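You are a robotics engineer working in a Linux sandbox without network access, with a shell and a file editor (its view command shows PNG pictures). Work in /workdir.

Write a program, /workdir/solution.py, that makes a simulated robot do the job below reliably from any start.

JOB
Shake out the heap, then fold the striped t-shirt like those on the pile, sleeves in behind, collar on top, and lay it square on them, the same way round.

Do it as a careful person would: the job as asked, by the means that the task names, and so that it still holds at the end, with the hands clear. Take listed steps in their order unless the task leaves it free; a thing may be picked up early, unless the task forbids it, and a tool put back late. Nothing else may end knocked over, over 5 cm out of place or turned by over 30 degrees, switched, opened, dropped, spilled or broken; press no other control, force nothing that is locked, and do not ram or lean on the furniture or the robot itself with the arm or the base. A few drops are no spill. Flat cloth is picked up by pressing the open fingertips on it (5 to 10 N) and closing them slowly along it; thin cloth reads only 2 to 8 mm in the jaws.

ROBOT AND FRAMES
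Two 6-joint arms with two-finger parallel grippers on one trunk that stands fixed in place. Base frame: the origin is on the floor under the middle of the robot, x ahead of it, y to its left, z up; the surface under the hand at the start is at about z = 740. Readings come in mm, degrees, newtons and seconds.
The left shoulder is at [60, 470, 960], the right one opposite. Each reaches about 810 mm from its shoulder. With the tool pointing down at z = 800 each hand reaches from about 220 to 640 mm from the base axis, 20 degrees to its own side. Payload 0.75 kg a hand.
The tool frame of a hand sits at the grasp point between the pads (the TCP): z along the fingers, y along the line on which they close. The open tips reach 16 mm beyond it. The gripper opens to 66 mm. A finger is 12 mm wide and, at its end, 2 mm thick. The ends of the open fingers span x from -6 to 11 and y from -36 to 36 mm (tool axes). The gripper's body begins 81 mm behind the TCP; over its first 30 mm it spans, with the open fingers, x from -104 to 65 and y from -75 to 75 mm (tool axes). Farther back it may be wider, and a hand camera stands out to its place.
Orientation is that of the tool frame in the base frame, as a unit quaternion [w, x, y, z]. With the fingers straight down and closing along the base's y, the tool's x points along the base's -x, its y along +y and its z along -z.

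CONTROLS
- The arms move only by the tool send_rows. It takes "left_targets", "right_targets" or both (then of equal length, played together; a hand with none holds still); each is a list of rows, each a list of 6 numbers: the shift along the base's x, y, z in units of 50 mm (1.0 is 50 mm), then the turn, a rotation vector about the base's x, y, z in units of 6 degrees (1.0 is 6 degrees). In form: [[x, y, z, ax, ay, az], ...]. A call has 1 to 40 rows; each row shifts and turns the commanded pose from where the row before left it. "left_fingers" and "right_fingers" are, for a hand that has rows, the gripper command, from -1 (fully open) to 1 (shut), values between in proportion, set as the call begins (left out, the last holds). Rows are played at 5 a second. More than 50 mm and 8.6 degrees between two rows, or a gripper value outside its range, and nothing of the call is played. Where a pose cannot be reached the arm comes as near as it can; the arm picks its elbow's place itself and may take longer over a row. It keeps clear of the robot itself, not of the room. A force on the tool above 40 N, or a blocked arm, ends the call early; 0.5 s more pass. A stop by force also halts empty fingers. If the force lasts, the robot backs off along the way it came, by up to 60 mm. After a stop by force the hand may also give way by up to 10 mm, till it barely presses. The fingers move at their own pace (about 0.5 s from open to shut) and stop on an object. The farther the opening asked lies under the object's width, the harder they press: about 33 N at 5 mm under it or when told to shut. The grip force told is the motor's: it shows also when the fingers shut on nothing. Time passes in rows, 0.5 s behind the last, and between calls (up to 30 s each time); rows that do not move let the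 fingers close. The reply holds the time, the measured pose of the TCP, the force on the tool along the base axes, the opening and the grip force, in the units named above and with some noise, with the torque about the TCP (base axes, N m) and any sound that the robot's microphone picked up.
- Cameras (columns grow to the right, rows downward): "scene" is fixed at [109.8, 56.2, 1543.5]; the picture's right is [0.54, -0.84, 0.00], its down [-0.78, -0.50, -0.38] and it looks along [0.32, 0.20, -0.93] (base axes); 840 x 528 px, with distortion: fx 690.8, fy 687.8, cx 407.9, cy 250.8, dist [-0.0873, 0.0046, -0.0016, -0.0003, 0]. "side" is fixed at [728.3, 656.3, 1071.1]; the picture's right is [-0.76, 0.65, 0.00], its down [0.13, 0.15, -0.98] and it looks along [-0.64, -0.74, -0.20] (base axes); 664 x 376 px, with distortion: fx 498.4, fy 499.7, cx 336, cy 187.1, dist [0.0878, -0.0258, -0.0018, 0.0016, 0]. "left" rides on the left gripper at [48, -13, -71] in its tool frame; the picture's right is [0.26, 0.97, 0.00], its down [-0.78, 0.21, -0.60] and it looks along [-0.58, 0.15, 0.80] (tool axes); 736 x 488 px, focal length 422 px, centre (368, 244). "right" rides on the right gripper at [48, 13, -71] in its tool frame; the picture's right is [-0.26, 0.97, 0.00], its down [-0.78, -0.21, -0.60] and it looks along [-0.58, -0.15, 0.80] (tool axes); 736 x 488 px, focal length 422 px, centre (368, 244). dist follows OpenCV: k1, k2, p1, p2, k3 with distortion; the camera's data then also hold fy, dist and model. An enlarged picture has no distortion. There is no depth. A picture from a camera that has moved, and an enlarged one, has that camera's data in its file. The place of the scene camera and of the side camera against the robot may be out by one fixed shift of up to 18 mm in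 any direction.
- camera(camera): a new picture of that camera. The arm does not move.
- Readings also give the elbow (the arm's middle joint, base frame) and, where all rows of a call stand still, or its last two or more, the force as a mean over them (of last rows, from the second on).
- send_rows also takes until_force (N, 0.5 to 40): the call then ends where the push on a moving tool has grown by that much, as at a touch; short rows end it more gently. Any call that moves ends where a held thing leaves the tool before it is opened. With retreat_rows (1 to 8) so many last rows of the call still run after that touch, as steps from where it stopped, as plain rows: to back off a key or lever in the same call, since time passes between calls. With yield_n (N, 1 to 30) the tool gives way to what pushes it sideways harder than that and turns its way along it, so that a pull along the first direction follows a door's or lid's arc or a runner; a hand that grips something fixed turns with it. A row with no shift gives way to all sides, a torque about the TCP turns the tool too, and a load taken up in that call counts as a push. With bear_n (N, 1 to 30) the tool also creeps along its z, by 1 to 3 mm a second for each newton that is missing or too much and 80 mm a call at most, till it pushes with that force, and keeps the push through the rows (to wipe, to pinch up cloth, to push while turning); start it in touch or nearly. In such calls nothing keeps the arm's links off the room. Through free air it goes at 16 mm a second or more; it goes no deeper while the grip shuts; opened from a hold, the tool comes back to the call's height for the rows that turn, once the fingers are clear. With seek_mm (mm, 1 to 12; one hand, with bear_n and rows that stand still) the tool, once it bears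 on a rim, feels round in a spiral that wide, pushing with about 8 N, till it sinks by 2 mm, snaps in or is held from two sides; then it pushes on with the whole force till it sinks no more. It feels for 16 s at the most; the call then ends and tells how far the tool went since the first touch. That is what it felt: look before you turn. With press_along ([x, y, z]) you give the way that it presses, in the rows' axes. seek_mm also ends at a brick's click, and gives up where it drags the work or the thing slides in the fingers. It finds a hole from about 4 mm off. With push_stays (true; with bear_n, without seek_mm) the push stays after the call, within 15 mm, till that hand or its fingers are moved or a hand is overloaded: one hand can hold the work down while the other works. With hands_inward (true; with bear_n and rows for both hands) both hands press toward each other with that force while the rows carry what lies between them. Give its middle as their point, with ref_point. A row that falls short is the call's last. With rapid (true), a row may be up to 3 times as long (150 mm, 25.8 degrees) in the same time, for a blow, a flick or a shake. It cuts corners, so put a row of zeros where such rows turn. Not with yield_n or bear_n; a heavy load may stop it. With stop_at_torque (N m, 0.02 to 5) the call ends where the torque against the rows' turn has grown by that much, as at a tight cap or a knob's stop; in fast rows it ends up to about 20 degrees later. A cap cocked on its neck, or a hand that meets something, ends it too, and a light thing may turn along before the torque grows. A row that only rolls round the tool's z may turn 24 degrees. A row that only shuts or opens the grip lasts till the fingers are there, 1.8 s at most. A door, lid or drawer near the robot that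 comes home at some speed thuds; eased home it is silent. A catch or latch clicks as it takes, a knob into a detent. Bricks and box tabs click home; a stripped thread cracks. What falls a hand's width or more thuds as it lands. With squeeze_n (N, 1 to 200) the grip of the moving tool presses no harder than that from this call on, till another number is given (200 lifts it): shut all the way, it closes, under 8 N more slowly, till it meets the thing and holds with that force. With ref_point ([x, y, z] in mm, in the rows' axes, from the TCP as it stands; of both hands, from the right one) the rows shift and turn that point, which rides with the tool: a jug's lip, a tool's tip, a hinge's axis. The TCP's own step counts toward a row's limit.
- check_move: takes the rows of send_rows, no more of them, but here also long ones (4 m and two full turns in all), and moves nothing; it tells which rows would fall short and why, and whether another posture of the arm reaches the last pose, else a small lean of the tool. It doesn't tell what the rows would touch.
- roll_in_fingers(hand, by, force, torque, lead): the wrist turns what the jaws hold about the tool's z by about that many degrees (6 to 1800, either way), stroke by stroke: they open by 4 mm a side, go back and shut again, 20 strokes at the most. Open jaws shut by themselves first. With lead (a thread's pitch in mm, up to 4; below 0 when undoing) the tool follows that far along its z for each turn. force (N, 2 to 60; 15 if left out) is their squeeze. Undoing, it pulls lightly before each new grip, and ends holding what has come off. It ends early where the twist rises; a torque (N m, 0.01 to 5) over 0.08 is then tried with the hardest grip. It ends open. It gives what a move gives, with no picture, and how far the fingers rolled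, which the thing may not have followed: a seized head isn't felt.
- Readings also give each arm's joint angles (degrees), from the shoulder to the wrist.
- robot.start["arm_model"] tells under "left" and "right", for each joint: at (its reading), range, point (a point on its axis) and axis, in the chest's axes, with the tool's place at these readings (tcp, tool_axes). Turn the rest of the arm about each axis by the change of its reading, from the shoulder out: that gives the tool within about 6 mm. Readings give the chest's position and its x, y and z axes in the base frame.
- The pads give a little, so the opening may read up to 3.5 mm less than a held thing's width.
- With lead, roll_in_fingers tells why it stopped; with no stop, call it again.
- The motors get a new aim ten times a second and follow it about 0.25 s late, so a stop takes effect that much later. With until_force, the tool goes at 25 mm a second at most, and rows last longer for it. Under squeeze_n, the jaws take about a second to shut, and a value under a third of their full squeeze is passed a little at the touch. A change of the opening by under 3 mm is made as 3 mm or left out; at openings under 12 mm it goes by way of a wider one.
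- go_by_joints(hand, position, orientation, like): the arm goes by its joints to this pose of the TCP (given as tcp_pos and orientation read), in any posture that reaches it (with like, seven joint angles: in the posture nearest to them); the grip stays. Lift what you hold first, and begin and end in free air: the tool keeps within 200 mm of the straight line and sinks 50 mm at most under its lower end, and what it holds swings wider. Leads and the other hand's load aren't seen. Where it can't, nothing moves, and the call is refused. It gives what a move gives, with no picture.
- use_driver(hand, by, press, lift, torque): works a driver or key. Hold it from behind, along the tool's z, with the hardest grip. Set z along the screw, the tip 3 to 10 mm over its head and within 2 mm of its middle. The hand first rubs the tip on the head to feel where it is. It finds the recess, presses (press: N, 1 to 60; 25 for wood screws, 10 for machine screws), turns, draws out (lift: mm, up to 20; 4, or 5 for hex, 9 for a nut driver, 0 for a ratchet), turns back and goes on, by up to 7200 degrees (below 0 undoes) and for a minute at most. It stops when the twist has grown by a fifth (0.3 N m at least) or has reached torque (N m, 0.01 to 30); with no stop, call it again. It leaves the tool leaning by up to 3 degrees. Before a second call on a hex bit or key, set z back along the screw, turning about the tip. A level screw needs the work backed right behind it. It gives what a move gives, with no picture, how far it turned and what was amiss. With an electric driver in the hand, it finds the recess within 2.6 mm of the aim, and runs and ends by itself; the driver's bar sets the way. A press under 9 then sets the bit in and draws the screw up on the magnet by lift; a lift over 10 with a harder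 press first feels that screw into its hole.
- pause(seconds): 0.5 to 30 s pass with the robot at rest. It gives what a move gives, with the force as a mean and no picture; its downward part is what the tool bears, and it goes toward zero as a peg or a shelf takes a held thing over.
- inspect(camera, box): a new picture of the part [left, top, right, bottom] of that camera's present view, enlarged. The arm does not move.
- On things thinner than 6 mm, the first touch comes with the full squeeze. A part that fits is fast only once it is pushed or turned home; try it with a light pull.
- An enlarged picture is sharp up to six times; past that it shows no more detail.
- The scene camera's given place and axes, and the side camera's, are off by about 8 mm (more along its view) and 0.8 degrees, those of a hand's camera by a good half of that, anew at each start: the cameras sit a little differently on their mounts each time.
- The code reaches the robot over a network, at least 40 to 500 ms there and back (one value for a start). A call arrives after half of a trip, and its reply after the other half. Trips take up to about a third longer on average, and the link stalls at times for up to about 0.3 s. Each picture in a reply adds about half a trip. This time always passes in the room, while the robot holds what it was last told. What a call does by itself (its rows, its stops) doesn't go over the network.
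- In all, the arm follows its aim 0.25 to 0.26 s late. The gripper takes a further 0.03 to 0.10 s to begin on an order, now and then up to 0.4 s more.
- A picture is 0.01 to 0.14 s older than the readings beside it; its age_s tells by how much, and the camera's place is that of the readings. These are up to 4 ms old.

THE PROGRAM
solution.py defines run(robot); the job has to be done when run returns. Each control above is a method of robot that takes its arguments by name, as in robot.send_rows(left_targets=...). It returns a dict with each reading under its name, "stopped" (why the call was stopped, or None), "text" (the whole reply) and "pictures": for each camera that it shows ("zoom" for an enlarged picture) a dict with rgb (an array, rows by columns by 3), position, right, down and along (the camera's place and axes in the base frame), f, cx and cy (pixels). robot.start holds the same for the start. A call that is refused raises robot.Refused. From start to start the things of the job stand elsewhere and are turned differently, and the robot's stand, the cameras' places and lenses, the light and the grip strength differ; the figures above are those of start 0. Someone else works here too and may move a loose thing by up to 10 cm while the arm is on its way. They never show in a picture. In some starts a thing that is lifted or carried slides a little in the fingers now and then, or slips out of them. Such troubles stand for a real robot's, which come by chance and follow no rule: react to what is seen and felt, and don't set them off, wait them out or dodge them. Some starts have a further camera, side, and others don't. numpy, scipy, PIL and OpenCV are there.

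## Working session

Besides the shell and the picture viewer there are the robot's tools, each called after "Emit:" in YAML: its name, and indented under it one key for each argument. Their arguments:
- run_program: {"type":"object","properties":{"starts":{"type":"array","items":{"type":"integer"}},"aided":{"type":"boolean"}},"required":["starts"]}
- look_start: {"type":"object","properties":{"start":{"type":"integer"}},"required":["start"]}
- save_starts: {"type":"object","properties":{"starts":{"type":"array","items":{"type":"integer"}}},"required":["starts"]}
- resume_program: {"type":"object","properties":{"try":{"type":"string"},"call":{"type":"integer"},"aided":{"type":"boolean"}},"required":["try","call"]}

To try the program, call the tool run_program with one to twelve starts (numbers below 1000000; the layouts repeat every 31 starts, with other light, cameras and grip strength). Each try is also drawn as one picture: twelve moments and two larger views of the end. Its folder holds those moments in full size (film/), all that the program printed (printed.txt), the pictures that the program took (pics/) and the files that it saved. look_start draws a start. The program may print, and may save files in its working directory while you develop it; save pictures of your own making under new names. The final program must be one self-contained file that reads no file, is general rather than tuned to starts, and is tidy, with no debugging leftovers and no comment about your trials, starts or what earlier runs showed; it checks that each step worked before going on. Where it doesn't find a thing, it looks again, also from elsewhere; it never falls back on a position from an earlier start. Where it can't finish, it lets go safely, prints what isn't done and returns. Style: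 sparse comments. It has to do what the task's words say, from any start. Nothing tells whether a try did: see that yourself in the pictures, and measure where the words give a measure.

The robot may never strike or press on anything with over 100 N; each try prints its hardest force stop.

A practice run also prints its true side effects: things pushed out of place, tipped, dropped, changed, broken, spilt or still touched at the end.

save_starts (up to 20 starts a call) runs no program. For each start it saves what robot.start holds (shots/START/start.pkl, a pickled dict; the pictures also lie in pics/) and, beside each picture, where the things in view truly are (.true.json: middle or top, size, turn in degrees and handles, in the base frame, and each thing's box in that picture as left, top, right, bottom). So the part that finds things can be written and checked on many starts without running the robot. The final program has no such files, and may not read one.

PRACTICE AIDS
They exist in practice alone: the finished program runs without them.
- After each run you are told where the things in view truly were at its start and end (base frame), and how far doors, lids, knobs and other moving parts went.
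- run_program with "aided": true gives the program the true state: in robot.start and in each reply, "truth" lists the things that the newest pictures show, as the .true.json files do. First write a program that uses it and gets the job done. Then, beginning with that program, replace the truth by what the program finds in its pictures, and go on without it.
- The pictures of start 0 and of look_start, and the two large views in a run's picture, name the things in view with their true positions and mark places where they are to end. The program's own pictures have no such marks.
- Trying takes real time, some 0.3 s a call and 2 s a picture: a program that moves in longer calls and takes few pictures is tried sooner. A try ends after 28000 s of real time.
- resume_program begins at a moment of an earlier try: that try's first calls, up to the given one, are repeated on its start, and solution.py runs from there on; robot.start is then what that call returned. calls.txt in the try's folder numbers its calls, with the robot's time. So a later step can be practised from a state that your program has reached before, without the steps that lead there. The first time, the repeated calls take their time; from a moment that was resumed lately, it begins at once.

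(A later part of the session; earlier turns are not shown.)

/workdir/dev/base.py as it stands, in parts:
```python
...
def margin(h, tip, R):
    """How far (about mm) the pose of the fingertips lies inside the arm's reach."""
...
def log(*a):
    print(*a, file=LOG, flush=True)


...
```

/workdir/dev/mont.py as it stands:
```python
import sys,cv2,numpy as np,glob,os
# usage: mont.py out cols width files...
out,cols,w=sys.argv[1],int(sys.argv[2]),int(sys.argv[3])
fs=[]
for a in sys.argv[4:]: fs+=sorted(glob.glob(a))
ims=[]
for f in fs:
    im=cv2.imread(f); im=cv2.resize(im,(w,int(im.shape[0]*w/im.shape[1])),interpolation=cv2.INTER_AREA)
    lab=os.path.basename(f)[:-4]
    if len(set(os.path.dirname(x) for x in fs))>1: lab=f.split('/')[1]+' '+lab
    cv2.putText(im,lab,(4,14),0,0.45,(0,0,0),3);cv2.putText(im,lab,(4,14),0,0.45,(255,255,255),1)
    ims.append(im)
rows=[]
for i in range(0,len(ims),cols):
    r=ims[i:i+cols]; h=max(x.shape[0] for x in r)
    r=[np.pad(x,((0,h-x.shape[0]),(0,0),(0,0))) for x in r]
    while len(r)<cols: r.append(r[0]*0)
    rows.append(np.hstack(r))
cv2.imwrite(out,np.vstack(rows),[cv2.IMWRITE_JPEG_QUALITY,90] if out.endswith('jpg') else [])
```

Emit:
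run_program:
  starts: [21,17,20,5,9,10,27,28]
  aided: true

```text
start 21: the program ran to its end; ended at 72 s after 38 calls; force stops 1, the hardest at 40 N; side effects: none; picture: runs/006_start21/film.png
truly, at the start (base frame, mm): striped t-shirt middle [421.0, -4.0, 772.0], its own corners (two of the hem, then the upper outer ends) [[343.0, -18.0, 741.0], [414.0, -2.0, 741.0], [481.0, -97.0, 741.0], [358.0, 66.0, 741.0]], the middle of its top edge [507.0, -17.0, 745.0], 21% lying open; yo-yo middle [240.0, -320.0, 755.0], turned 90.0 degrees; folded red t-shirt middle [380.0, 468.0, 801.0], turned -120.0 degrees; folded grey t-shirt middle [379.0, 466.0, 780.0], turned -120.0 degrees; green shorts middle [423.0, -419.0, 768.0], its own corners (two of the hem, then the upper outer ends) [[377.0, -402.0, 741.0], [404.0, -511.0, 741.0], [454.0, -472.0, 743.0], [471.0, -435.0, 741.0]], the middle of its top edge [543.0, -430.0, 756.0], 25% lying open; folded yellow t-shirt middle [382.0, 467.0, 759.0], turned -121.0 degrees; t-shirt board middle [382.0, 465.0, 744.0], turned -120.0 degrees; whistle middle [213.0, -441.0, 749.0], turned -98.0 degrees
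truly, at the end (base frame, mm): striped t-shirt middle [415.0, -46.0, 751.0], its own corners (two of the hem, then the upper outer ends) [[568.0, 126.0, 757.0], [646.0, -137.0, 751.0], [360.0, -184.0, 744.0], [361.0, -22.0, 762.0]], the middle of its top edge [273.0, -54.0, 742.0], 61% lying open; folded red t-shirt middle [380.0, 468.0, 801.0], turned -120.0 degrees; folded grey t-shirt middle [379.0, 466.0, 780.0], turned -120.0 degrees; green shorts middle [423.0, -419.0, 768.0], its own corners (two of the hem, then the upper outer ends) [[377.0, -402.0, 741.0], [404.0, -511.0, 741.0], [454.0, -472.0, 743.0], [471.0, -435.0, 741.0]], the middle of its top edge [543.0, -430.0, 756.0], 25% lying open; folded yellow t-shirt middle [382.0, 467.0, 759.0], turned -121.0 degrees; yo-yo middle [240.0, -320.0, 755.0], turned 90.0 degrees; t-shirt board middle [382.0, 465.0, 744.0], turned -120.0 degrees; whistle middle [213.0, -441.0, 749.0], turned -98.0 degrees

start 17: the program ran to its end; ended at 77 s after 41 calls; force stops 0; side effects: none; picture: runs/006_start17/film.png
truly, at the start (base frame, mm): striped t-shirt middle [416.0, -12.0, 772.0], its own corners (two of the hem, then the upper outer ends) [[337.0, -6.0, 741.0], [410.0, -8.0, 741.0], [452.0, -117.0, 741.0], [373.0, 72.0, 741.0]], the middle of its top edge [496.0, -46.0, 745.0], 21% lying open; yo-yo middle [240.0, -320.0, 755.0], turned 90.0 degrees; green shorts middle [423.0, -419.0, 768.0], its own corners (two of the hem, then the upper outer ends) [[377.0, -402.0, 741.0], [404.0, -511.0, 741.0], [454.0, -472.0, 743.0], [471.0, -435.0, 741.0]], the middle of its top edge [543.0, -430.0, 756.0], 25% lying open; whistle middle [213.0, -441.0, 749.0], turned -98.0 degrees
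truly, at the end (base frame, mm): striped t-shirt middle [411.0, -34.0, 750.0], its own corners (two of the hem, then the upper outer ends) [[604.0, 117.0, 751.0], [605.0, -64.0, 757.0], [320.0, -142.0, 745.0], [340.0, -44.0, 757.0]], the middle of its top edge [314.0, -31.0, 742.0], 50% lying open; folded red t-shirt middle [383.0, 444.0, 801.0], turned -62.0 degrees; yo-yo middle [240.0, -320.0, 755.0], turned 90.0 degrees; green shorts middle [423.0, -419.0, 768.0], its own corners (two of the hem, then the upper outer ends) [[377.0, -402.0, 741.0], [404.0, -511.0, 741.0], [454.0, -472.0, 743.0], [471.0, -435.0, 741.0]], the middle of its top edge [543.0, -430.0, 756.0], 25% lying open; folded grey t-shirt middle [388.0, 437.0, 780.0], turned -61.0 degrees; whistle middle [213.0, -441.0, 749.0], turned -98.0 degrees; folded yellow t-shirt middle [386.0, 445.0, 759.0], turned -63.0 degrees; t-shirt board middle [387.0, 445.0, 744.0], turned -62.0 degrees

start 20: the program ran to its end; ended at 67 s after 35 calls; force stops 0; side effects: none; picture: runs/006_start20/film.png
truly, at the start (base frame, mm): striped t-shirt middle [371.0, 9.0, 772.0], its own corners (two of the hem, then the upper outer ends) [[292.0, 14.0, 741.0], [365.0, 13.0, 741.0], [408.0, -95.0, 741.0], [326.0, 92.0, 741.0]], the middle of its top edge [452.0, -24.0, 745.0], 20% lying open; yo-yo middle [240.0, -320.0, 755.0], turned 90.0 degrees; folded red t-shirt middle [396.0, 425.0, 801.0], turned -99.0 degrees; green shorts middle [423.0, -419.0, 768.0], its own corners (two of the hem, then the upper outer ends) [[377.0, -402.0, 741.0], [404.0, -511.0, 741.0], [454.0, -472.0, 743.0], [471.0, -435.0, 741.0]], the middle of its top edge [543.0, -430.0, 756.0], 25% lying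 open; folded grey t-shirt middle [399.0, 414.0, 780.0], turned -99.0 degrees; folded yellow t-shirt middle [399.0, 425.0, 759.0], turned -100.0 degrees; whistle middle [213.0, -441.0, 749.0], turned -98.0 degrees; t-shirt board middle [399.0, 424.0, 744.0], turned -99.0 degrees
truly, at the end (base frame, mm): striped t-shirt middle [411.0, -2.0, 752.0], its own corners (two of the hem, then the upper outer ends) [[617.0, 87.0, 758.0], [620.0, -64.0, 754.0], [331.0, -58.0, 763.0], [333.0, 37.0, 756.0]], the middle of its top edge [297.0, -12.0, 742.0], 47% lying open; yo-yo middle [240.0, -320.0, 755.0], turned 90.0 degrees; green shorts middle [423.0, -419.0, 768.0], its own corners (two of the hem, then the upper outer ends) [[377.0, -402.0, 741.0], [404.0, -511.0, 741.0], [454.0, -472.0, 743.0], [471.0, -435.0, 741.0]], the middle of its top edge [543.0, -430.0, 756.0], 25% lying open; whistle middle [213.0, -441.0, 749.0], turned -98.0 degrees; folded red t-shirt middle [396.0, 425.0, 801.0], turned -99.0 degrees; folded grey t-shirt middle [399.0, 414.0, 780.0], turned -99.0 degrees; folded yellow t-shirt middle [399.0, 425.0, 759.0], turned -100.0 degrees; t-shirt board middle [399.0, 424.0, 744.0], turned -99.0 degrees

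start 5: the program ran to its end; ended at 77 s after 38 calls; force stops 0; side effects: none; picture: runs/006_start5/film.png
truly, at the start (base frame, mm): striped t-shirt middle [445.0, -12.0, 772.0], its own corners (two of the hem, then the upper outer ends) [[366.0, -1.0, 741.0], [439.0, -8.0, 741.0], [474.0, -119.0, 741.0], [406.0, 74.0, 741.0]], the middle of its top edge [522.0, -51.0, 745.0], 20% lying open; folded red t-shirt middle [372.0, 438.0, 801.0], turned -95.0 degrees; yo-yo middle [240.0, -320.0, 755.0], turned 90.0 degrees; folded grey t-shirt middle [375.0, 429.0, 780.0], turned -94.0 degrees; folded yellow t-shirt middle [375.0, 438.0, 759.0], turned -96.0 degrees; t-shirt board middle [375.0, 437.0, 744.0], turned -95.0 degrees; green shorts middle [423.0, -419.0, 768.0], its own corners (two of the hem, then the upper outer ends) [[377.0, -402.0, 741.0], [404.0, -511.0, 741.0], [454.0, -472.0, 743.0], [471.0, -435.0, 741.0]], the middle of its top edge [543.0, -430.0, 756.0], 25% lying open
truly, at the end (base frame, mm): striped t-shirt middle [419.0, -42.0, 749.0], its own corners (two of the hem, then the upper outer ends) [[636.0, 4.0, 756.0], [615.0, -78.0, 748.0], [353.0, -139.0, 741.0], [343.0, -31.0, 762.0]], the middle of its top edge [278.0, -42.0, 742.0], 49% lying open; folded red t-shirt middle [372.0, 438.0, 801.0], turned -95.0 degrees; folded grey t-shirt middle [375.0, 429.0, 780.0], turned -94.0 degrees; folded yellow t-shirt middle [375.0, 438.0, 759.0], turned -96.0 degrees; green shorts middle [423.0, -419.0, 768.0], its own corners (two of the hem, then the upper outer ends) [[377.0, -402.0, 741.0], [404.0, -511.0, 741.0], [454.0, -472.0, 743.0], [471.0, -435.0, 741.0]], the middle of its top edge [543.0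, -430.0, 756.0], 25% lying open; yo-yo middle [240.0, -320.0, 755.0], turned 90.0 degrees; t-shirt board middle [375.0, 437.0, 744.0], turned -95.0 degrees

start 9: the program ran to its end; ended at 102 s after 41 calls; force stops 0; side effects: none; picture: runs/006_start9/film.png
truly, at the start (base frame, mm): striped t-shirt middle [412.0, 65.0, 772.0], its own corners (two of the hem, then the upper outer ends) [[333.0, 72.0, 741.0], [406.0, 70.0, 741.0], [447.0, -40.0, 741.0], [369.0, 149.0, 741.0]], the middle of its top edge [492.0, 30.0, 745.0], 20% lying open; yo-yo middle [240.0, -320.0, 755.0], turned 90.0 degrees; green shorts middle [423.0, -419.0, 768.0], its own corners (two of the hem, then the upper outer ends) [[378.0, -402.0, 741.0], [404.0, -511.0, 741.0], [454.0, -472.0, 743.0], [471.0, -435.0, 741.0]], the middle of its top edge [543.0, -429.0, 756.0], 25% lying open; folded red t-shirt middle [342.0, 409.0, 801.0], turned -99.0 degrees; folded grey t-shirt middle [345.0, 398.0, 780.0], turned -98.0 degrees; folded yellow t-shirt middle [345.0, 409.0, 759.0], turned -100.0 degrees; whistle middle [213.0, -441.0, 749.0], turned -98.0 degrees; t-shirt board middle [346.0, 408.0, 744.0], turned -99.0 degrees
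truly, at the end (base frame, mm): striped t-shirt middle [388.0, -120.0, 765.0], its own corners (two of the hem, then the upper outer ends) [[435.0, 14.0, 744.0], [371.0, -83.0, 778.0], [407.0, -95.0, 743.0], [403.0, 9.0, 743.0]], the middle of its top edge [345.0, -101.0, 746.0], 25% lying open; folded red t-shirt middle [371.0, 477.0, 801.0], turned -117.0 degrees; folded grey t-shirt middle [369.0, 467.0, 780.0], turned -113.0 degrees; folded yellow t-shirt middle [360.0, 454.0, 759.0], turned -110.0 degrees; t-shirt board middle [347.0, 409.0, 744.0], turned -99.0 degrees; green shorts middle [423.0, -419.0, 768.0], its own corners (two of the hem, then the upper outer ends) [[378.0, -402.0, 741.0], [404.0, -511.0, 741.0], [454.0, -472.0, 743.0], [471.0, -435.0, 741.0]], the middle of its top edge [543.0, -429.0, 756.0], 25% lying open

start 10: the program ran to its end; ended at 69 s after 35 calls; force stops 0; side effects: none; picture: runs/006_start10/film.png
truly, at the start (base frame, mm): striped t-shirt middle [376.0, 78.0, 772.0], its own corners (two of the hem, then the upper outer ends) [[297.0, 77.0, 741.0], [370.0, 82.0, 741.0], [422.0, -22.0, 741.0], [324.0, 157.0, 741.0]], the middle of its top edge [459.0, 52.0, 745.0], 20% lying open; folded red t-shirt middle [379.0, 439.0, 801.0], turned -78.0 degrees; folded grey t-shirt middle [386.0, 441.0, 780.0], turned -78.0 degrees; folded yellow t-shirt middle [382.0, 440.0, 759.0], turned -79.0 degrees; t-shirt board middle [383.0, 439.0, 744.0], turned -78.0 degrees; yo-yo middle [240.0, -320.0, 755.0], turned 90.0 degrees; green shorts middle [423.0, -419.0, 768.0], its own corners (two of the hem, then the upper outer ends) [[377.0, -402.0, 741.0], [404.0, -511.0, 741.0], [454.0, -472.0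, 743.0], [471.0, -435.0, 741.0]], the middle of its top edge [543.0, -430.0, 756.0], 25% lying open
truly, at the end (base frame, mm): striped t-shirt middle [425.0, -23.0, 751.0], its own corners (two of the hem, then the upper outer ends) [[594.0, 39.0, 766.0], [625.0, -118.0, 742.0], [349.0, -93.0, 754.0], [326.0, -21.0, 752.0]], the middle of its top edge [308.0, -30.0, 742.0], 48% lying open; yo-yo middle [240.0, -320.0, 755.0], turned 90.0 degrees; green shorts middle [423.0, -419.0, 768.0], its own corners (two of the hem, then the upper outer ends) [[377.0, -402.0, 741.0], [404.0, -511.0, 741.0], [454.0, -472.0, 743.0], [471.0, -435.0, 741.0]], the middle of its top edge [543.0, -430.0, 756.0], 25% lying open; folded red t-shirt middle [379.0, 439.0, 801.0], turned -78.0 degrees; whistle middle [213.0, -441.0, 749.0], turned -98.0 degrees; folded grey t-shirt middle [386.0, 441.0, 780.0], turned -78.0 degrees; folded yellow t-shirt middle [382.0, 440.0, 759.0], turned -79.0 degrees; t-shirt board middle [383.0, 439.0, 744.0], turned -78.0 degrees

start 27: the program ran to its end; ended at 73 s after 38 calls; force stops 1, the hardest at 40 N; side effects: none; picture: runs/006_start27/film.png
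truly, at the start (base frame, mm): striped t-shirt middle [453.0, 12.0, 772.0], its own corners (two of the hem, then the upper outer ends) [[374.0, 21.0, 741.0], [447.0, 16.0, 741.0], [484.0, -94.0, 741.0], [412.0, 97.0, 741.0]], the middle of its top edge [531.0, -25.0, 745.0], 20% lying open; yo-yo middle [240.0, -320.0, 755.0], turned 90.0 degrees; folded red t-shirt middle [395.0, 439.0, 801.0], turned -65.0 degrees; folded grey t-shirt middle [400.0, 432.0, 780.0], turned -65.0 degrees; green shorts middle [423.0, -419.0, 768.0], its own corners (two of the hem, then the upper outer ends) [[377.0, -402.0, 741.0], [404.0, -511.0, 741.0], [454.0, -472.0, 743.0], [471.0, -435.0, 741.0]], the middle of its top edge [543.0, -430.0, 756.0], 25% lying open; folded yellow t-shirt middle [397.0, 440.0, 759.0], turned -66.0 degrees; t-shirt board middle [398.0, 440.0, 744.0], turned -66.0 degrees; whistle middle [213.0, -441.0, 749.0], turned -98.0 degrees
truly, at the end (base frame, mm): striped t-shirt middle [394.0, -3.0, 754.0], its own corners (two of the hem, then the upper outer ends) [[556.0, 139.0, 754.0], [566.0, -158.0, 747.0], [313.0, -55.0, 762.0], [345.0, 15.0, 751.0]], the middle of its top edge [315.0, 5.0, 741.0], 45% lying open; folded red t-shirt middle [395.0, 439.0, 801.0], turned -65.0 degrees; folded grey t-shirt middle [400.0, 432.0, 780.0], turned -65.0 degrees; yo-yo middle [240.0, -320.0, 755.0], turned 90.0 degrees; folded yellow t-shirt middle [397.0, 440.0, 759.0], turned -66.0 degrees; green shorts middle [423.0, -419.0, 768.0], its own corners (two of the hem, then the upper outer ends) [[377.0, -402.0, 741.0], [404.0, -511.0, 741.0], [454.0, -472.0, 743.0], [471.0, -435.0, 741.0]], the middle of its top edge [543.0, -430.0, 756.0], 25%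 lying open; t-shirt board middle [398.0, 440.0, 744.0], turned -66.0 degrees; whistle middle [213.0, -441.0, 749.0], turned -98.0 degrees

start 28: the program ran to its end; ended at 80 s after 41 calls; force stops 0; side effects: none; picture: runs/006_start28/film.png
truly, at the start (base frame, mm): striped t-shirt middle [456.0, -15.0, 772.0], its own corners (two of the hem, then the upper outer ends) [[377.0, -16.0, 741.0], [450.0, -11.0, 741.0], [501.0, -115.0, 741.0], [405.0, 65.0, 741.0]], the middle of its top edge [539.0, -41.0, 745.0], 21% lying open; yo-yo middle [240.0, -320.0, 755.0], turned 90.0 degrees; folded red t-shirt middle [333.0, 418.0, 801.0], turned -61.0 degrees; green shorts middle [423.0, -419.0, 768.0], its own corners (two of the hem, then the upper outer ends) [[378.0, -402.0, 741.0], [404.0, -511.0, 741.0], [454.0, -472.0, 743.0], [471.0, -435.0, 741.0]], the middle of its top edge [543.0, -429.0, 756.0], 25% lying open; folded grey t-shirt middle [338.0, 412.0, 780.0], turned -60.0 degrees; folded yellow t-shirt middle [335.0, 419.0, 759.0], turned -62.0 degrees; whistle middle [213.0, -441.0, 749.0], turned -98.0 degrees; t-shirt board middle [336.0, 419.0, 744.0], turned -61.0 degrees
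truly, at the end (base frame, mm): striped t-shirt middle [409.0, -9.0, 752.0], its own corners (two of the hem, then the upper outer ends) [[615.0, 64.0, 763.0], [567.0, -25.0, 754.0], [326.0, -77.0, 750.0], [355.0, 28.0, 773.0]], the middle of its top edge [306.0, -22.0, 742.0], 43% lying open; folded red t-shirt middle [333.0, 418.0, 801.0], turned -61.0 degrees; folded grey t-shirt middle [338.0, 412.0, 780.0], turned -60.0 degrees; folded yellow t-shirt middle [335.0, 419.0, 759.0], turned -62.0 degrees; yo-yo middle [240.0, -320.0, 755.0], turned 90.0 degrees; green shorts middle [423.0, -419.0, 768.0], its own corners (two of the hem, then the upper outer ends) [[378.0, -402.0, 741.0], [404.0, -511.0, 741.0], [454.0, -472.0, 743.0], [471.0, -435.0, 741.0]], the middle of its top edge [543.0, -429.0, 756.0], 25% lying open; t-shirt board middle [336.0, 419.0, 744.0], turned -61.0 degrees; whistle middle [213.0, -441.0, 749.0], turned -98.0 degrees
```

```bash
cd /workdir; cat runs/006_start21/log.txt; for s in 17 20 5 9 10 27 28; do tail -2 runs/006_start$s/log.txt | head -1 | cut -c1-30; done
```

```text
press t=4.0 real=14 l:[365.  60. 743.] e[ 1.  2. 10.] F[ 1. -1.  9.] w39.8 g0 r:[473. -85. 744.] e[-0.  1. 11.] F[-11. -10.  10.] w39.8 g0
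    hem [343. -18. 741.] [414.  -2. 741.] slv [481. -97. 741.] [358.  65. 741.] neck [507. -17. 745.] 0.21 850.0
shut t=6.1 real=44 l:[362.  57. 743.] e[-2. -2. 10.] F[-0. -2. 11.] w4.5 g33 r:[476. -83. 744.] e[ 2.  3. 11.] F[-13. -11.   9.] w4.3 g34
    hem [343. -17. 741.] [414.  -2. 741.] slv [482. -93. 749.] [355.  62. 748.] neck [507. -18. 745.] 0.19 849.0
high t=10.2 real=113 l:[ 449.  196. 1082.] e[ -1.  -9. -18.] F[ 1. -6. -8.] w4.5 g33 r:[ 449. -195. 1088.] e[ -1.  10. -12.] F[ 4.  9. -6.] w4.2 g33
    hem [442. 160. 818.] [ 420. -123.  814.] slv [ 457. -188. 1096.] [ 442.  202. 1084.] neck [ 463.   -2. 1002.] 0.14 1107.0
shaken t=11.7 real=132 l:[ 446.  196. 1081.] e[ -4.  -9. -19.] F[ 1. -6. -7.] w4.5 g33 r:[ 446. -196. 1088.] e[ -4.   9. -12.] F[-2.  4. -6.] w4.2 g33
    hem [431. 161. 818.] [ 418. -125.  814.] slv [ 454. -189. 1096.] [ 440.  202. 1083.] neck [ 461.   -3. 1002.] 0.14 1107.0
laid t=14.7 real=176 l:[290. 199. 780.] e[ 0. -6. 10.] F[ 1. -7.  6.] w4.3 g33 r:[ 294. -199.  784.] e[ 4.  6. 14.] F[2. 7. 5.] w4.2 g34
    hem [524. 165. 742.] [ 502. -119.  742.] slv [ 303. -190.  789.] [283. 205. 784.] neck [349.  -8. 746.] 0.55 799.0
first t=19.0 real=214 l:[ 328.  329. 1043.] e[-2. -1. -7.] F[ 1. -1. -7.] w50.6 g0 r:[ 330. -327. 1046.] e[ 0.  3. -4.] F[ 1.  2. -6.] w49.8 g0
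    hem [501. 166. 742.] [ 509. -126.  742.] slv [ 248. -245.  749.] [277. 167. 756.] neck [356. -40. 754.] 0.64 779.0
press t=23.6 real=232 l:[487. 157. 740.] e[-2.  3.  7.] F[-8.  6. 10.] w39.4 g0 r:[ 499. -115.  745.] e[ 2. -1. 12.] F[-4. -3.  9.] w39.7 g0
    hem [502. 165. 742.] [ 513. -127.  741.] slv [ 248. -245.  749.] [277. 167. 756.] neck [356. -40. 754.] 0.64 779.0
shut t=29.2 real=301 l:[487. 153. 741.] e[-2. -1.  8.] F[-6.  4. 10.] w2.2 g33 r:[ 499. -113.  745.] e[ 2.  2. 12.] F[-1. -1.  9.] w4.0 g9
    hem [503. 158. 750.] [ 514. -118.  741.] slv [ 247. -245.  748.] [277. 168. 755.] neck [356. -40. 752.] 0.62 779.0
high t=32.4 real=339 l:[ 400.  135. 1190.] e[ 0. -5.  0.] F[ -9.  13. -14.] w2.1 g33 r:[ 400. -136. 1191.] e[0. 4. 1.] F[-10. -15. -14.] w3.7 g8
    hem [ 411.  138. 1206.] [ 431. -139. 1193.] slv [ 428. -181.  896.] [423. 156. 890.] neck [369. -53. 808.] 0.17 1219.0
shaken t=34.0 real=355 l:[ 400.  136. 1199.] e[-0. -4. -1.] F[ -9.  13. -14.] w2.1 g33 r:[ 399. -136. 1204.] e[-1.  4.  4.] F[-10. -14. -15.] w3.7 g8
    hem [ 411.  138. 1214.] [ 430. -138. 1206.] slv [ 411. -184.  905.] [401. 157. 896.] neck [374. -60. 818.] 0.18 1233.0
laid t=38.5 real=403 l:[601. 140. 758.] e[-9. -2. -2.] F[-12.   8.   6.] w2.1 g33 r:[ 602. -138.  761.] e[-8.  4.  1.] F[-13.  -9.   6.] w3.7 g8
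    hem [609. 144. 775.] [ 633. -142.  768.] slv [ 352. -184.  744.] [314. 163. 754.] neck [276. -57. 742.] 0.8 792.0
second t=43.2 real=422 l:[ 333.  327. 1048.] e[ 3. -3. -2.] F[ 8. -5.  2.] w35.0 g0 r:[ 335. -324. 1049.] e[ 5.  6. -1.] F[ 7.  5. -0.] w34.7 g0
    hem [629. 146. 749.] [ 640. -164.  748.] slv [ 353. -184.  744.] [316. 163. 754.] neck [276. -57. 742.] 0.83 783.0
press t=48.1 real=441 l:[614. 139. 743.] e[-2.  3. 10.] F[-21.  13.  16.] w40.3 g1 r:[337. 150. 751.] e[ 3.  3. 18.] F[ -6. -14.  14.] w39.7 g0
    hem [630. 144. 749.] [ 640. -164.  748.] slv [ 353. -184.  744.] [319. 167. 750.] neck [276. -56. 742.] 0.83 783.0
shut t=49.1 real=452 l:[615. 139. 743.] e[-2.  2. 10.] F[-8.  5. -0.] w32.3 g0 r:[337. 152. 752.] e[ 3.  5. 19.] F[ 7. 13. -1.] w10.6 g1
    ['stopped in row 1 (left hand): the force on the tool passed its limit at 40 N (the readings are from after the stop); the commanded pose is now the measured one']
    hem [628. 142. 753.] [ 646. -148.  750.] slv [ 359. -183.  744.] [330. 166. 749.] neck [274. -52. 742.] 0.82 781.0
carried t=52.4 real=488 l:[635.  27. 768.] e[ 4.  3. 21.] F[ 0. -2.  4.] w32.3 g0 r:[366. -51. 783.] e[ 5. 10. 36.] F[0. 3. 5.] w4.6 g32
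    hem [570. 126. 758.] [ 647. -137.  751.] slv [ 359. -183.  744.] [352. -28. 778.] neck [274. -54. 742.] 0.6 805.0
side t=57.5 real=517 l:[ 336.  329. 1065.] e[ 6. -1. 15.] F[ 0. -1. -6.] w35.4 g0 r:[ 336. -318. 1074.] e[ 6. 12. 24.] F[-0.  0. -7.] w34.6 g0
    hem [568. 126. 758.] [ 647. -137.  751.] slv [ 359. -183.  744.] [355. -24. 763.] neck [273. -54. 742.] 0.61 798.0
press t=63.1 real=529 l:[ 366. -157.  748.] e[ 1.  7. 15.] F[-9. 16.  7.] w40.3 g0 r:[ 630. -151.  765.] e[ 5.  7. 32.] F[-1. -2.  5.] w39.7 g0
    hem [568. 126. 758.] [ 647. -137.  751.] slv [ 359. -184.  744.] [355. -24. 763.] neck [273. -54. 742.] 0.61 798.0
shut t=64.2 real=540 l:[ 366. -159.  750.] e[ 1.  5. 17.] F[-10.  18.   6.] w0.0 g23 r:[ 629. -151.  762.] e[ 4.  7. 29.] F[7. 4. 3.] w0.0 g26
    hem [568. 126. 758.] [ 647. -137.  751.] slv [ 359. -184.  744.] [355. -24. 763.] neck [273. -54. 742.] 0.61 798.0
carried t=66.3 real=558 l:[ 356. -100.  747.] e[-2.  9.  0.] F[  8. -12.  -1.] w0.0 g23 r:[615. -40. 780.] e[ 5.  7. 33.] F[4. 3. 4.] w0.0 g26
    hem [568. 126. 757.] [ 646. -137.  751.] slv [ 359. -184.  744.] [357. -22. 761.] neck [273. -53. 742.] 0.6 793.0
side t=71.6 real=593 l:[ 334.  326. 1062.] e[ 4. -4. 12.] F[ 1. -1. -7.] w35.0 g0 r:[ 341. -318. 1076.] e[11. 12. 26.] F[9. 6. 3.] w35.0 g0
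    hem [568. 126. 757.] [ 646. -137.  751.] slv [ 360. -184.  744.] [361. -22. 762.] neck [273. -54. 742.] 0.61 794.0
corners t=77.2 real=660 l:[ 33
sleeves t=66.4 real=661 l:[ 32
side t=77.0 real=668 l:[ 327. 
corners t=101.1 real=852 l:[ 3
sleeves t=69.0 real=687 l:[ 33
side t=73.1 real=674 l:[ 334. 
corners t=79.9 real=679 l:[ 33
```

```bash
cd /workdir; fs=""; for s in 21 17 20 5 10 27 28; do for f in $(ls runs/006_start$s/pics/*_scene.png | sed -n '2p;4,7p'); do fs="$fs $f"; done; done; echo $fs | wc -w; python3 dev/mont.py view/m.jpg 6 330 $fs; grep -h "stop\|reach" runs/006_start*/log.txt | cut -c1-200
```

```text
28
    ['right hand out of reach, approached as far as the arm can: row 11 (row 11: the arm would meet the other arm; short by 15.0 mm and 0.0 degrees)']
    ['left hand out of reach, approached as far as the arm can: row 14 (row 14: the arm would meet the other arm; short by 10.0 mm and 0.0 degrees)']
    ['stopped in row 1 (left hand): the force on the tool passed its limit at 40 N (the readings are from after the stop); the commanded pose is now the measured one']
    ['stopped in row 1 (left hand): the force on the tool passed its limit at 40 N (the readings are from after the stop); the commanded pose is now the measured one']
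    ["right hand out of reach, approached as far as the arm can: row 24 (row 24: the arm can't take that pose from this posture; short by 19.0 mm and 1.0 degrees)"]
```

View /workdir/view/m.jpg

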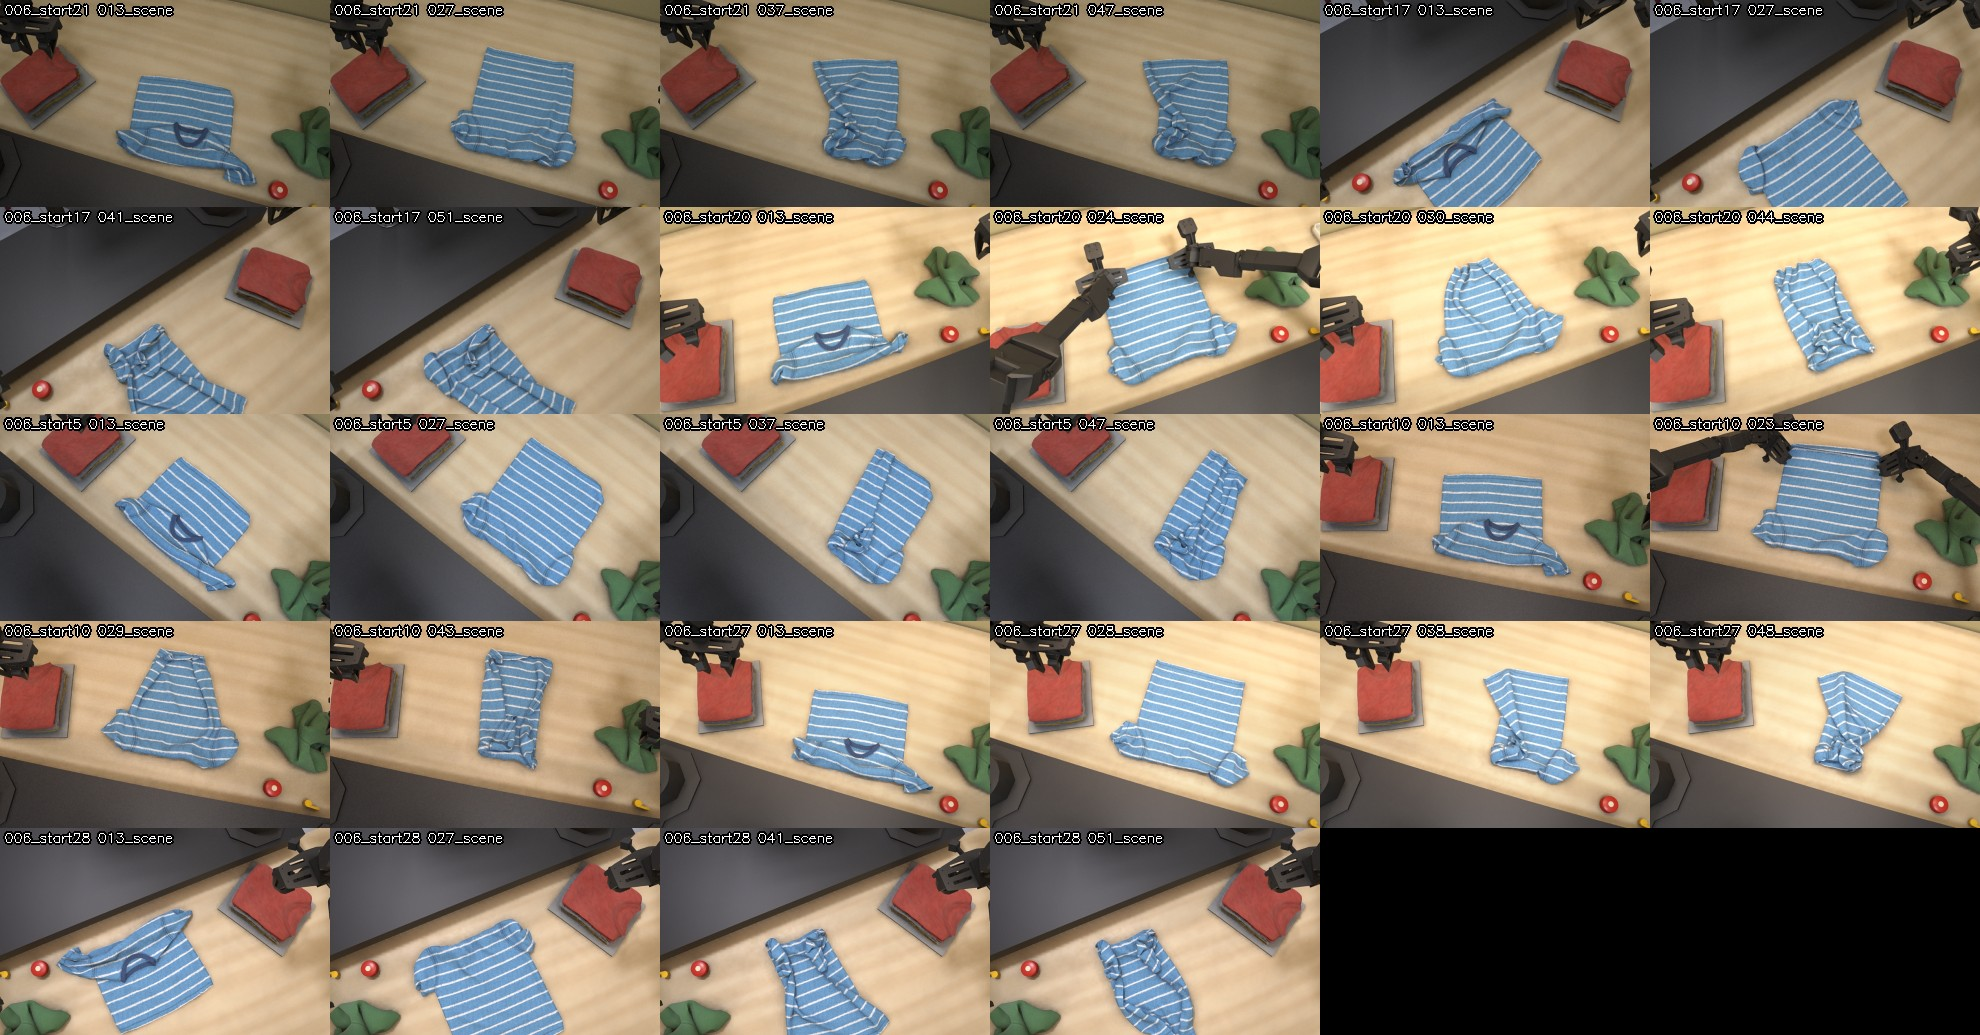

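```bash
cd /workdir; cut -c1-170 runs/006_start9/log.txt | sed -n '1,26p'; python3 - <<'E'
import cv2,numpy as np
a=cv2.imread('runs/006_start20/pics/013_scene.png')[170:470,260:660]
b=cv2.imread('runs/006_start27/pics/028_scene.png')[90:440,280:680]
c=cv2.imread('runs/006_start9/pics/013_scene.png')
import glob
f=sorted(glob.glob('runs/006_start21/pics/*side.png'))[1]
d=cv2.imread(f)
R=lambda x:cv2.resize(x,(700,500),interpolation=cv2.INTER_CUBIC)
cv2.imwrite('view/m.jpg',np.vstack([np.hstack([R(a),R(b)]),np.hstack([R(c),R(d)])]))
E
```

```text
press t=4.6 real=20 l:[373. 139. 745.] e[-1. -1. 12.] F[-2.  1. 13.] w40.0 g0 r:[443. -28. 742.] e[ 0. -1.  9.] F[-1. -2.  8.] w40.0 g0
    hem [333.  72. 741.] [406.  69. 741.] slv [447. -39. 741.] [370. 148. 741.] neck [492.  30. 745.] 0.2 849.0
shut t=10.5 real=114 l:[373. 139. 745.] e[-0. -2. 12.] F[-6.  6. 12.] w6.5 g14 r:[444. -27. 742.] e[ 1. -1.  9.] F[-3. -5.  9.] w4.1 g33
    hem [334.  74. 741.] [406.  69. 741.] slv [445. -38. 750.] [371. 150. 742.] neck [492.  30. 745.] 0.19 848.0
high t=15.2 real=188 l:[ 447.  196. 1084.] e[ -3.  -9. -16.] F[ 4. -9. -5.] w6.1 g13 r:[ 449. -195. 1085.] e[ -1.  10. -15.] F[-1.  7. -9.] w3.8 g33
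    hem [428. 166. 826.] [ 413. -116.  820.] slv [ 455. -190. 1103.] [ 443.  204. 1074.] neck [452.   6. 998.] 0.14 1113.0
shaken t=16.9 real=214 l:[ 447.  197. 1086.] e[ -3.  -8. -14.] F[-1. -6. -7.] w6.1 g14 r:[ 447. -195. 1089.] e[ -3.  10. -11.] F[-5.  2. -8.] w3.8 g33
    hem [434. 166. 828.] [ 418. -118.  823.] slv [ 453. -190. 1107.] [ 443.  204. 1077.] neck [ 451.    6. 1001.] 0.14 1118.0
laid t=20.2 real=258 l:[290. 200. 781.] e[-0. -5. 11.] F[ 2. -7.  5.] w6.1 g13 r:[ 294. -200.  782.] e[ 4.  5. 12.] F[ 3. 10.  5.] w3.8 g33
    hem [519. 170. 744.] [ 493. -113.  741.] slv [ 304. -194.  793.] [283. 204. 772.] neck [353.  -3. 746.] 0.56 802.0
first t=25.0 real=286 l:[ 329.  328. 1042.] e[-1. -2. -8.] F[ 1. -1. -7.] w49.9 g0 r:[ 332. -326. 1045.] e[ 2.  4. -5.] F[-1.  0. -8.] w50.0 g0
    hem [516. 172. 742.] [ 492. -113.  741.] slv [ 255. -217.  748.] [282. 193. 760.] neck [357.  -8. 746.] 0.64 777.0
press t=30.2 real=303 l:[503. 163. 742.] e[-1.  2.  9.] F[-2.  1.  8.] w39.8 g0 r:[ 482. -100.  743.] e[ 1. -0. 10.] F[5. 4. 9.] w40.1 g0
    hem [516. 171. 742.] [ 496. -105.  741.] slv [ 255. -217.  748.] [282. 193. 760.] neck [357.  -8. 746.] 0.64 777.0
shut t=37.0 real=374 l:[502. 160. 742.] e[-1. -1. 10.] F[-7.  3. 12.] w2.5 g33 r:[ 482. -100.  742.] e[ 1. -0. 10.] F[-18. -16.  10.] w0.2 g2
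    hem [514. 155. 750.] [498. -93. 741.] slv [ 255. -215.  748.] [282. 195. 760.] neck [359.  -6. 746.] 0.62 777.0
high t=40.3 real=410 l:[ 401.  140. 1187.] e[ 1.  0. -3.] F[-10.  16. -15.] w2.3 g33 r:[ 401. -140. 1191.] e[ 1. -0.  1.] F[-10. -17. -16.] w0.0 g0
    hem [ 405.  136. 1205.] [433. 215. 919.] slv [391.  -6. 752.] [415. 223. 900.] neck [333. 177. 769.] 0.16 1213.0
shaken t=42.4 real=426 l:[ 399.  139. 1199.] e[-1. -1. -1.] F[-10.  16. -17.] w2.3 g32 r:[ 402. -138. 1203.] e[2. 2. 3.] F[-12. -18. -19.] w0.0 g0
    hem [ 403.  135. 1216.] [389. 220. 932.] slv [406.  18. 754.] [365. 197. 902.] neck [349. 158. 779.] 0.14 1224.0
laid t=47.8 real=473 l:[603. 146. 758.] e[-7.  4. -2.] F[-14.   9.   6.] w2.3 g33 r:[ 602. -146.  759.] e[-8. -4. -1.] F[-14. -11.   6.] w0.0 g0
    hem [604. 136. 774.] [345. 220. 742.] slv [414.  30. 754.] [293. 171. 796.] neck [342. 164. 742.] 0.28 812.0
second t=53.1 real=507 l:[ 335.  328. 1045.] e[ 5. -2. -5.] F[ 9. -5.  2.] w35.5 g0 r:[ 335. -326. 1050.] e[5. 4. 0.] F[10.  7.  5.] w34.9 g0
    hem [614. 143. 764.] [346. 220. 742.] slv [414.  30. 754.] [292. 172. 793.] neck [341. 164. 742.] 0.28 809.0
press t=58.7 real=543 l:[311. 155. 750.] e[ 2. -1. 17.] F[-7. 10. 24.] w40.1 g0 r:[429.  49. 750.] e[ 3. -1. 17.] F[ -9. -18.  15.] w40.1 g1
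    hem [613. 144. 764.] [345. 220. 742.] slv [416.  38. 743.] [295. 159. 761.] neck [348. 159. 741.] 0.28 796.0
```

View /workdir/view/m.jpg

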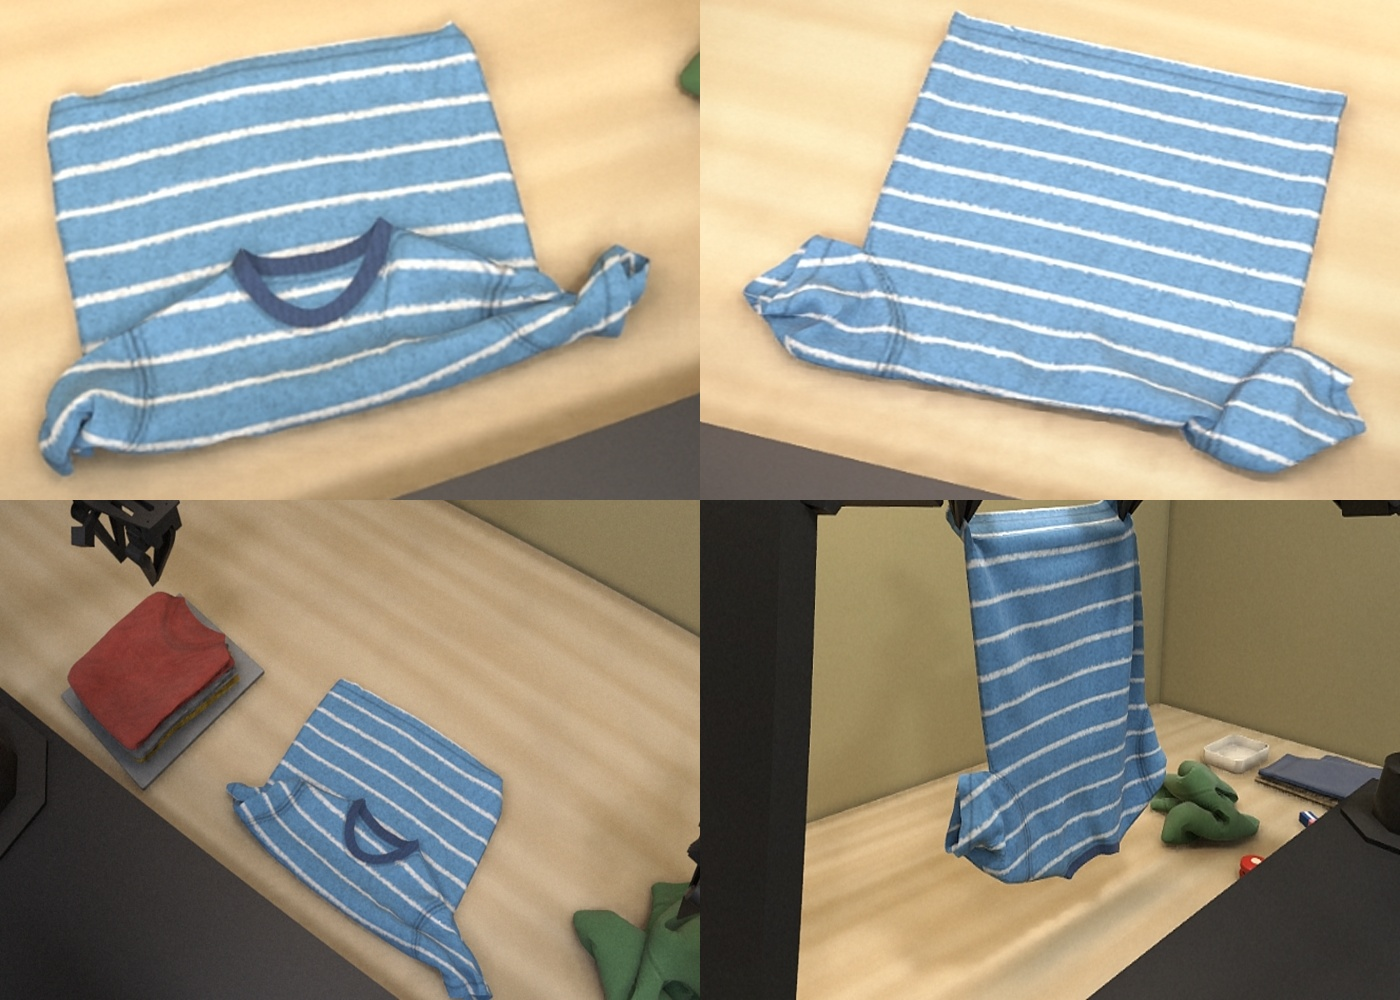

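```bash
cd /workdir
cat > dev/plate.py <<'E'
import pickle,numpy as np,cv2
def rays(p,uv):
    K=np.array([[p['f'],0,p['cx']],[0,p.get('fy',p['f']),p['cy']],[0,0,1]])
    n=cv2.undistortPoints(np.array(uv,float).reshape(-1,1,2),K,np.array(p.get('dist',np.zeros(5)),float)).reshape(-1,2)
    return n[:,:1]*p['right']+n[:,1:]*p['down']+p['along']
def proj(p,X):
    d=X-p['position']; x=d@p['right']/(d@p['along']); y=d@p['down']/(d@p['along'])
    k=p.get('dist',np.zeros(5)); r2=x*x+y*y; f=1+k[0]*r2+k[1]*r2*r2
    return np.stack([(x*f+2*k[2]*x*y+k[3]*(r2+2*x*x))*p['f']+p['cx'],(y*f+k[2]*(r2+2*y*y)+2*k[3]*x*y)*p.get('fy',p['f'])+p['cy']],-1)
for s in range(31):
    p=pickle.load(open(f'shots/{s}/start.pkl','rb'))['pictures']['scene']
    xs=np.arange(40,900,2.); out=[]
    prof=[]
    for y in np.arange(-150,151,30.):
        uv=proj(p,np.stack([xs,xs*0+y,xs*0+740],1)); ok=(uv[:,0]>0)&(uv[:,0]<839)&(uv[:,1]>0)&(uv[:,1]<527)
        c=p['rgb'][np.clip(uv[:,1],0,527).astype(int),np.clip(uv[:,0],0,839).astype(int)].astype(float)
        wood=ok&(c[:,0]>c[:,2]*1.3)&(c[:,0]>70)
        if wood.any() and ok[0]: out.append(xs[wood].min())
    x0=np.median(out) if out else np.nan
    cx,_,cz=p['position']
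    uv=proj(p,np.stack([xs,xs*0,xs*0+740],1)); ok=(uv[:,0]>0)&(uv[:,0]<839)&(uv[:,1]>0)&(uv[:,1]<527)
    print(s,'cam',int(cx),'first wood x',x0,'as z=833:',round(cx+(x0-cx)*(cz-833)/(cz-740)) if out else '', 'sees to x',xs[ok].max())
E
python3 dev/plate.py
```

```text
0 cam 109 first wood x nan as z=833:  sees to x 898.0
1 cam 105 first wood x 186.0 as z=833: 177 sees to x 898.0
2 cam 521 first wood x 168.0 as z=833: 208 sees to x 560.0
3 cam 587 first wood x 198.0 as z=833: 243 sees to x 616.0
4 cam 92 first wood x nan as z=833:  sees to x 898.0
5 cam 202 first wood x 192.0 as z=833: 193 sees to x 892.0
6 cam 362 first wood x 176.0 as z=833: 196 sees to x 694.0
7 cam 422 first wood x 176.0 as z=833: 203 sees to x 632.0
8 cam 541 first wood x 162.0 as z=833: 205 sees to x 542.0
9 cam 67 first wood x 180.0 as z=833: 167 sees to x 898.0
10 cam 149 first wood x 182.0 as z=833: 178 sees to x 788.0
11 cam 177 first wood x 178.0 as z=833: 178 sees to x 760.0
12 cam 687 first wood x 164.0 as z=833: 207 sees to x 678.0
13 cam 141 first wood x nan as z=833:  sees to x 786.0
14 cam 188 first wood x 156.0 as z=833: 160 sees to x 792.0
15 cam 199 first wood x nan as z=833:  sees to x 898.0
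16 cam 504 first wood x 180.0 as z=833: 217 sees to x 564.0
17 cam 514 first wood x 176.0 as z=833: 215 sees to x 568.0
18 cam 389 first wood x 130.0 as z=833: 158 sees to x 882.0
19 cam 185 first wood x 172.0 as z=833: 173 sees to x 760.0
20 cam 101 first wood x 156.0 as z=833: 150 sees to x 884.0
21 cam 67 first wood x nan as z=833:  sees to x 898.0
22 cam 128 first wood x nan as z=833:  sees to x 792.0
23 cam 105 first wood x nan as z=833:  sees to x 882.0
24 cam 112 first wood x nan as z=833:  sees to x 898.0
25 cam 121 first wood x nan as z=833:  sees to x 810.0
26 cam 198 first wood x 175.0 as z=833: 178 sees to x 768.0
27 cam 95 first wood x nan as z=833:  sees to x 862.0
28 cam 412 first wood x 172.0 as z=833: 198 sees to x 602.0
29 cam 159 first wood x nan as z=833:  sees to x 898.0
30 cam 209 first wood x 160.0 as z=833: 166 sees to x 856.0
```

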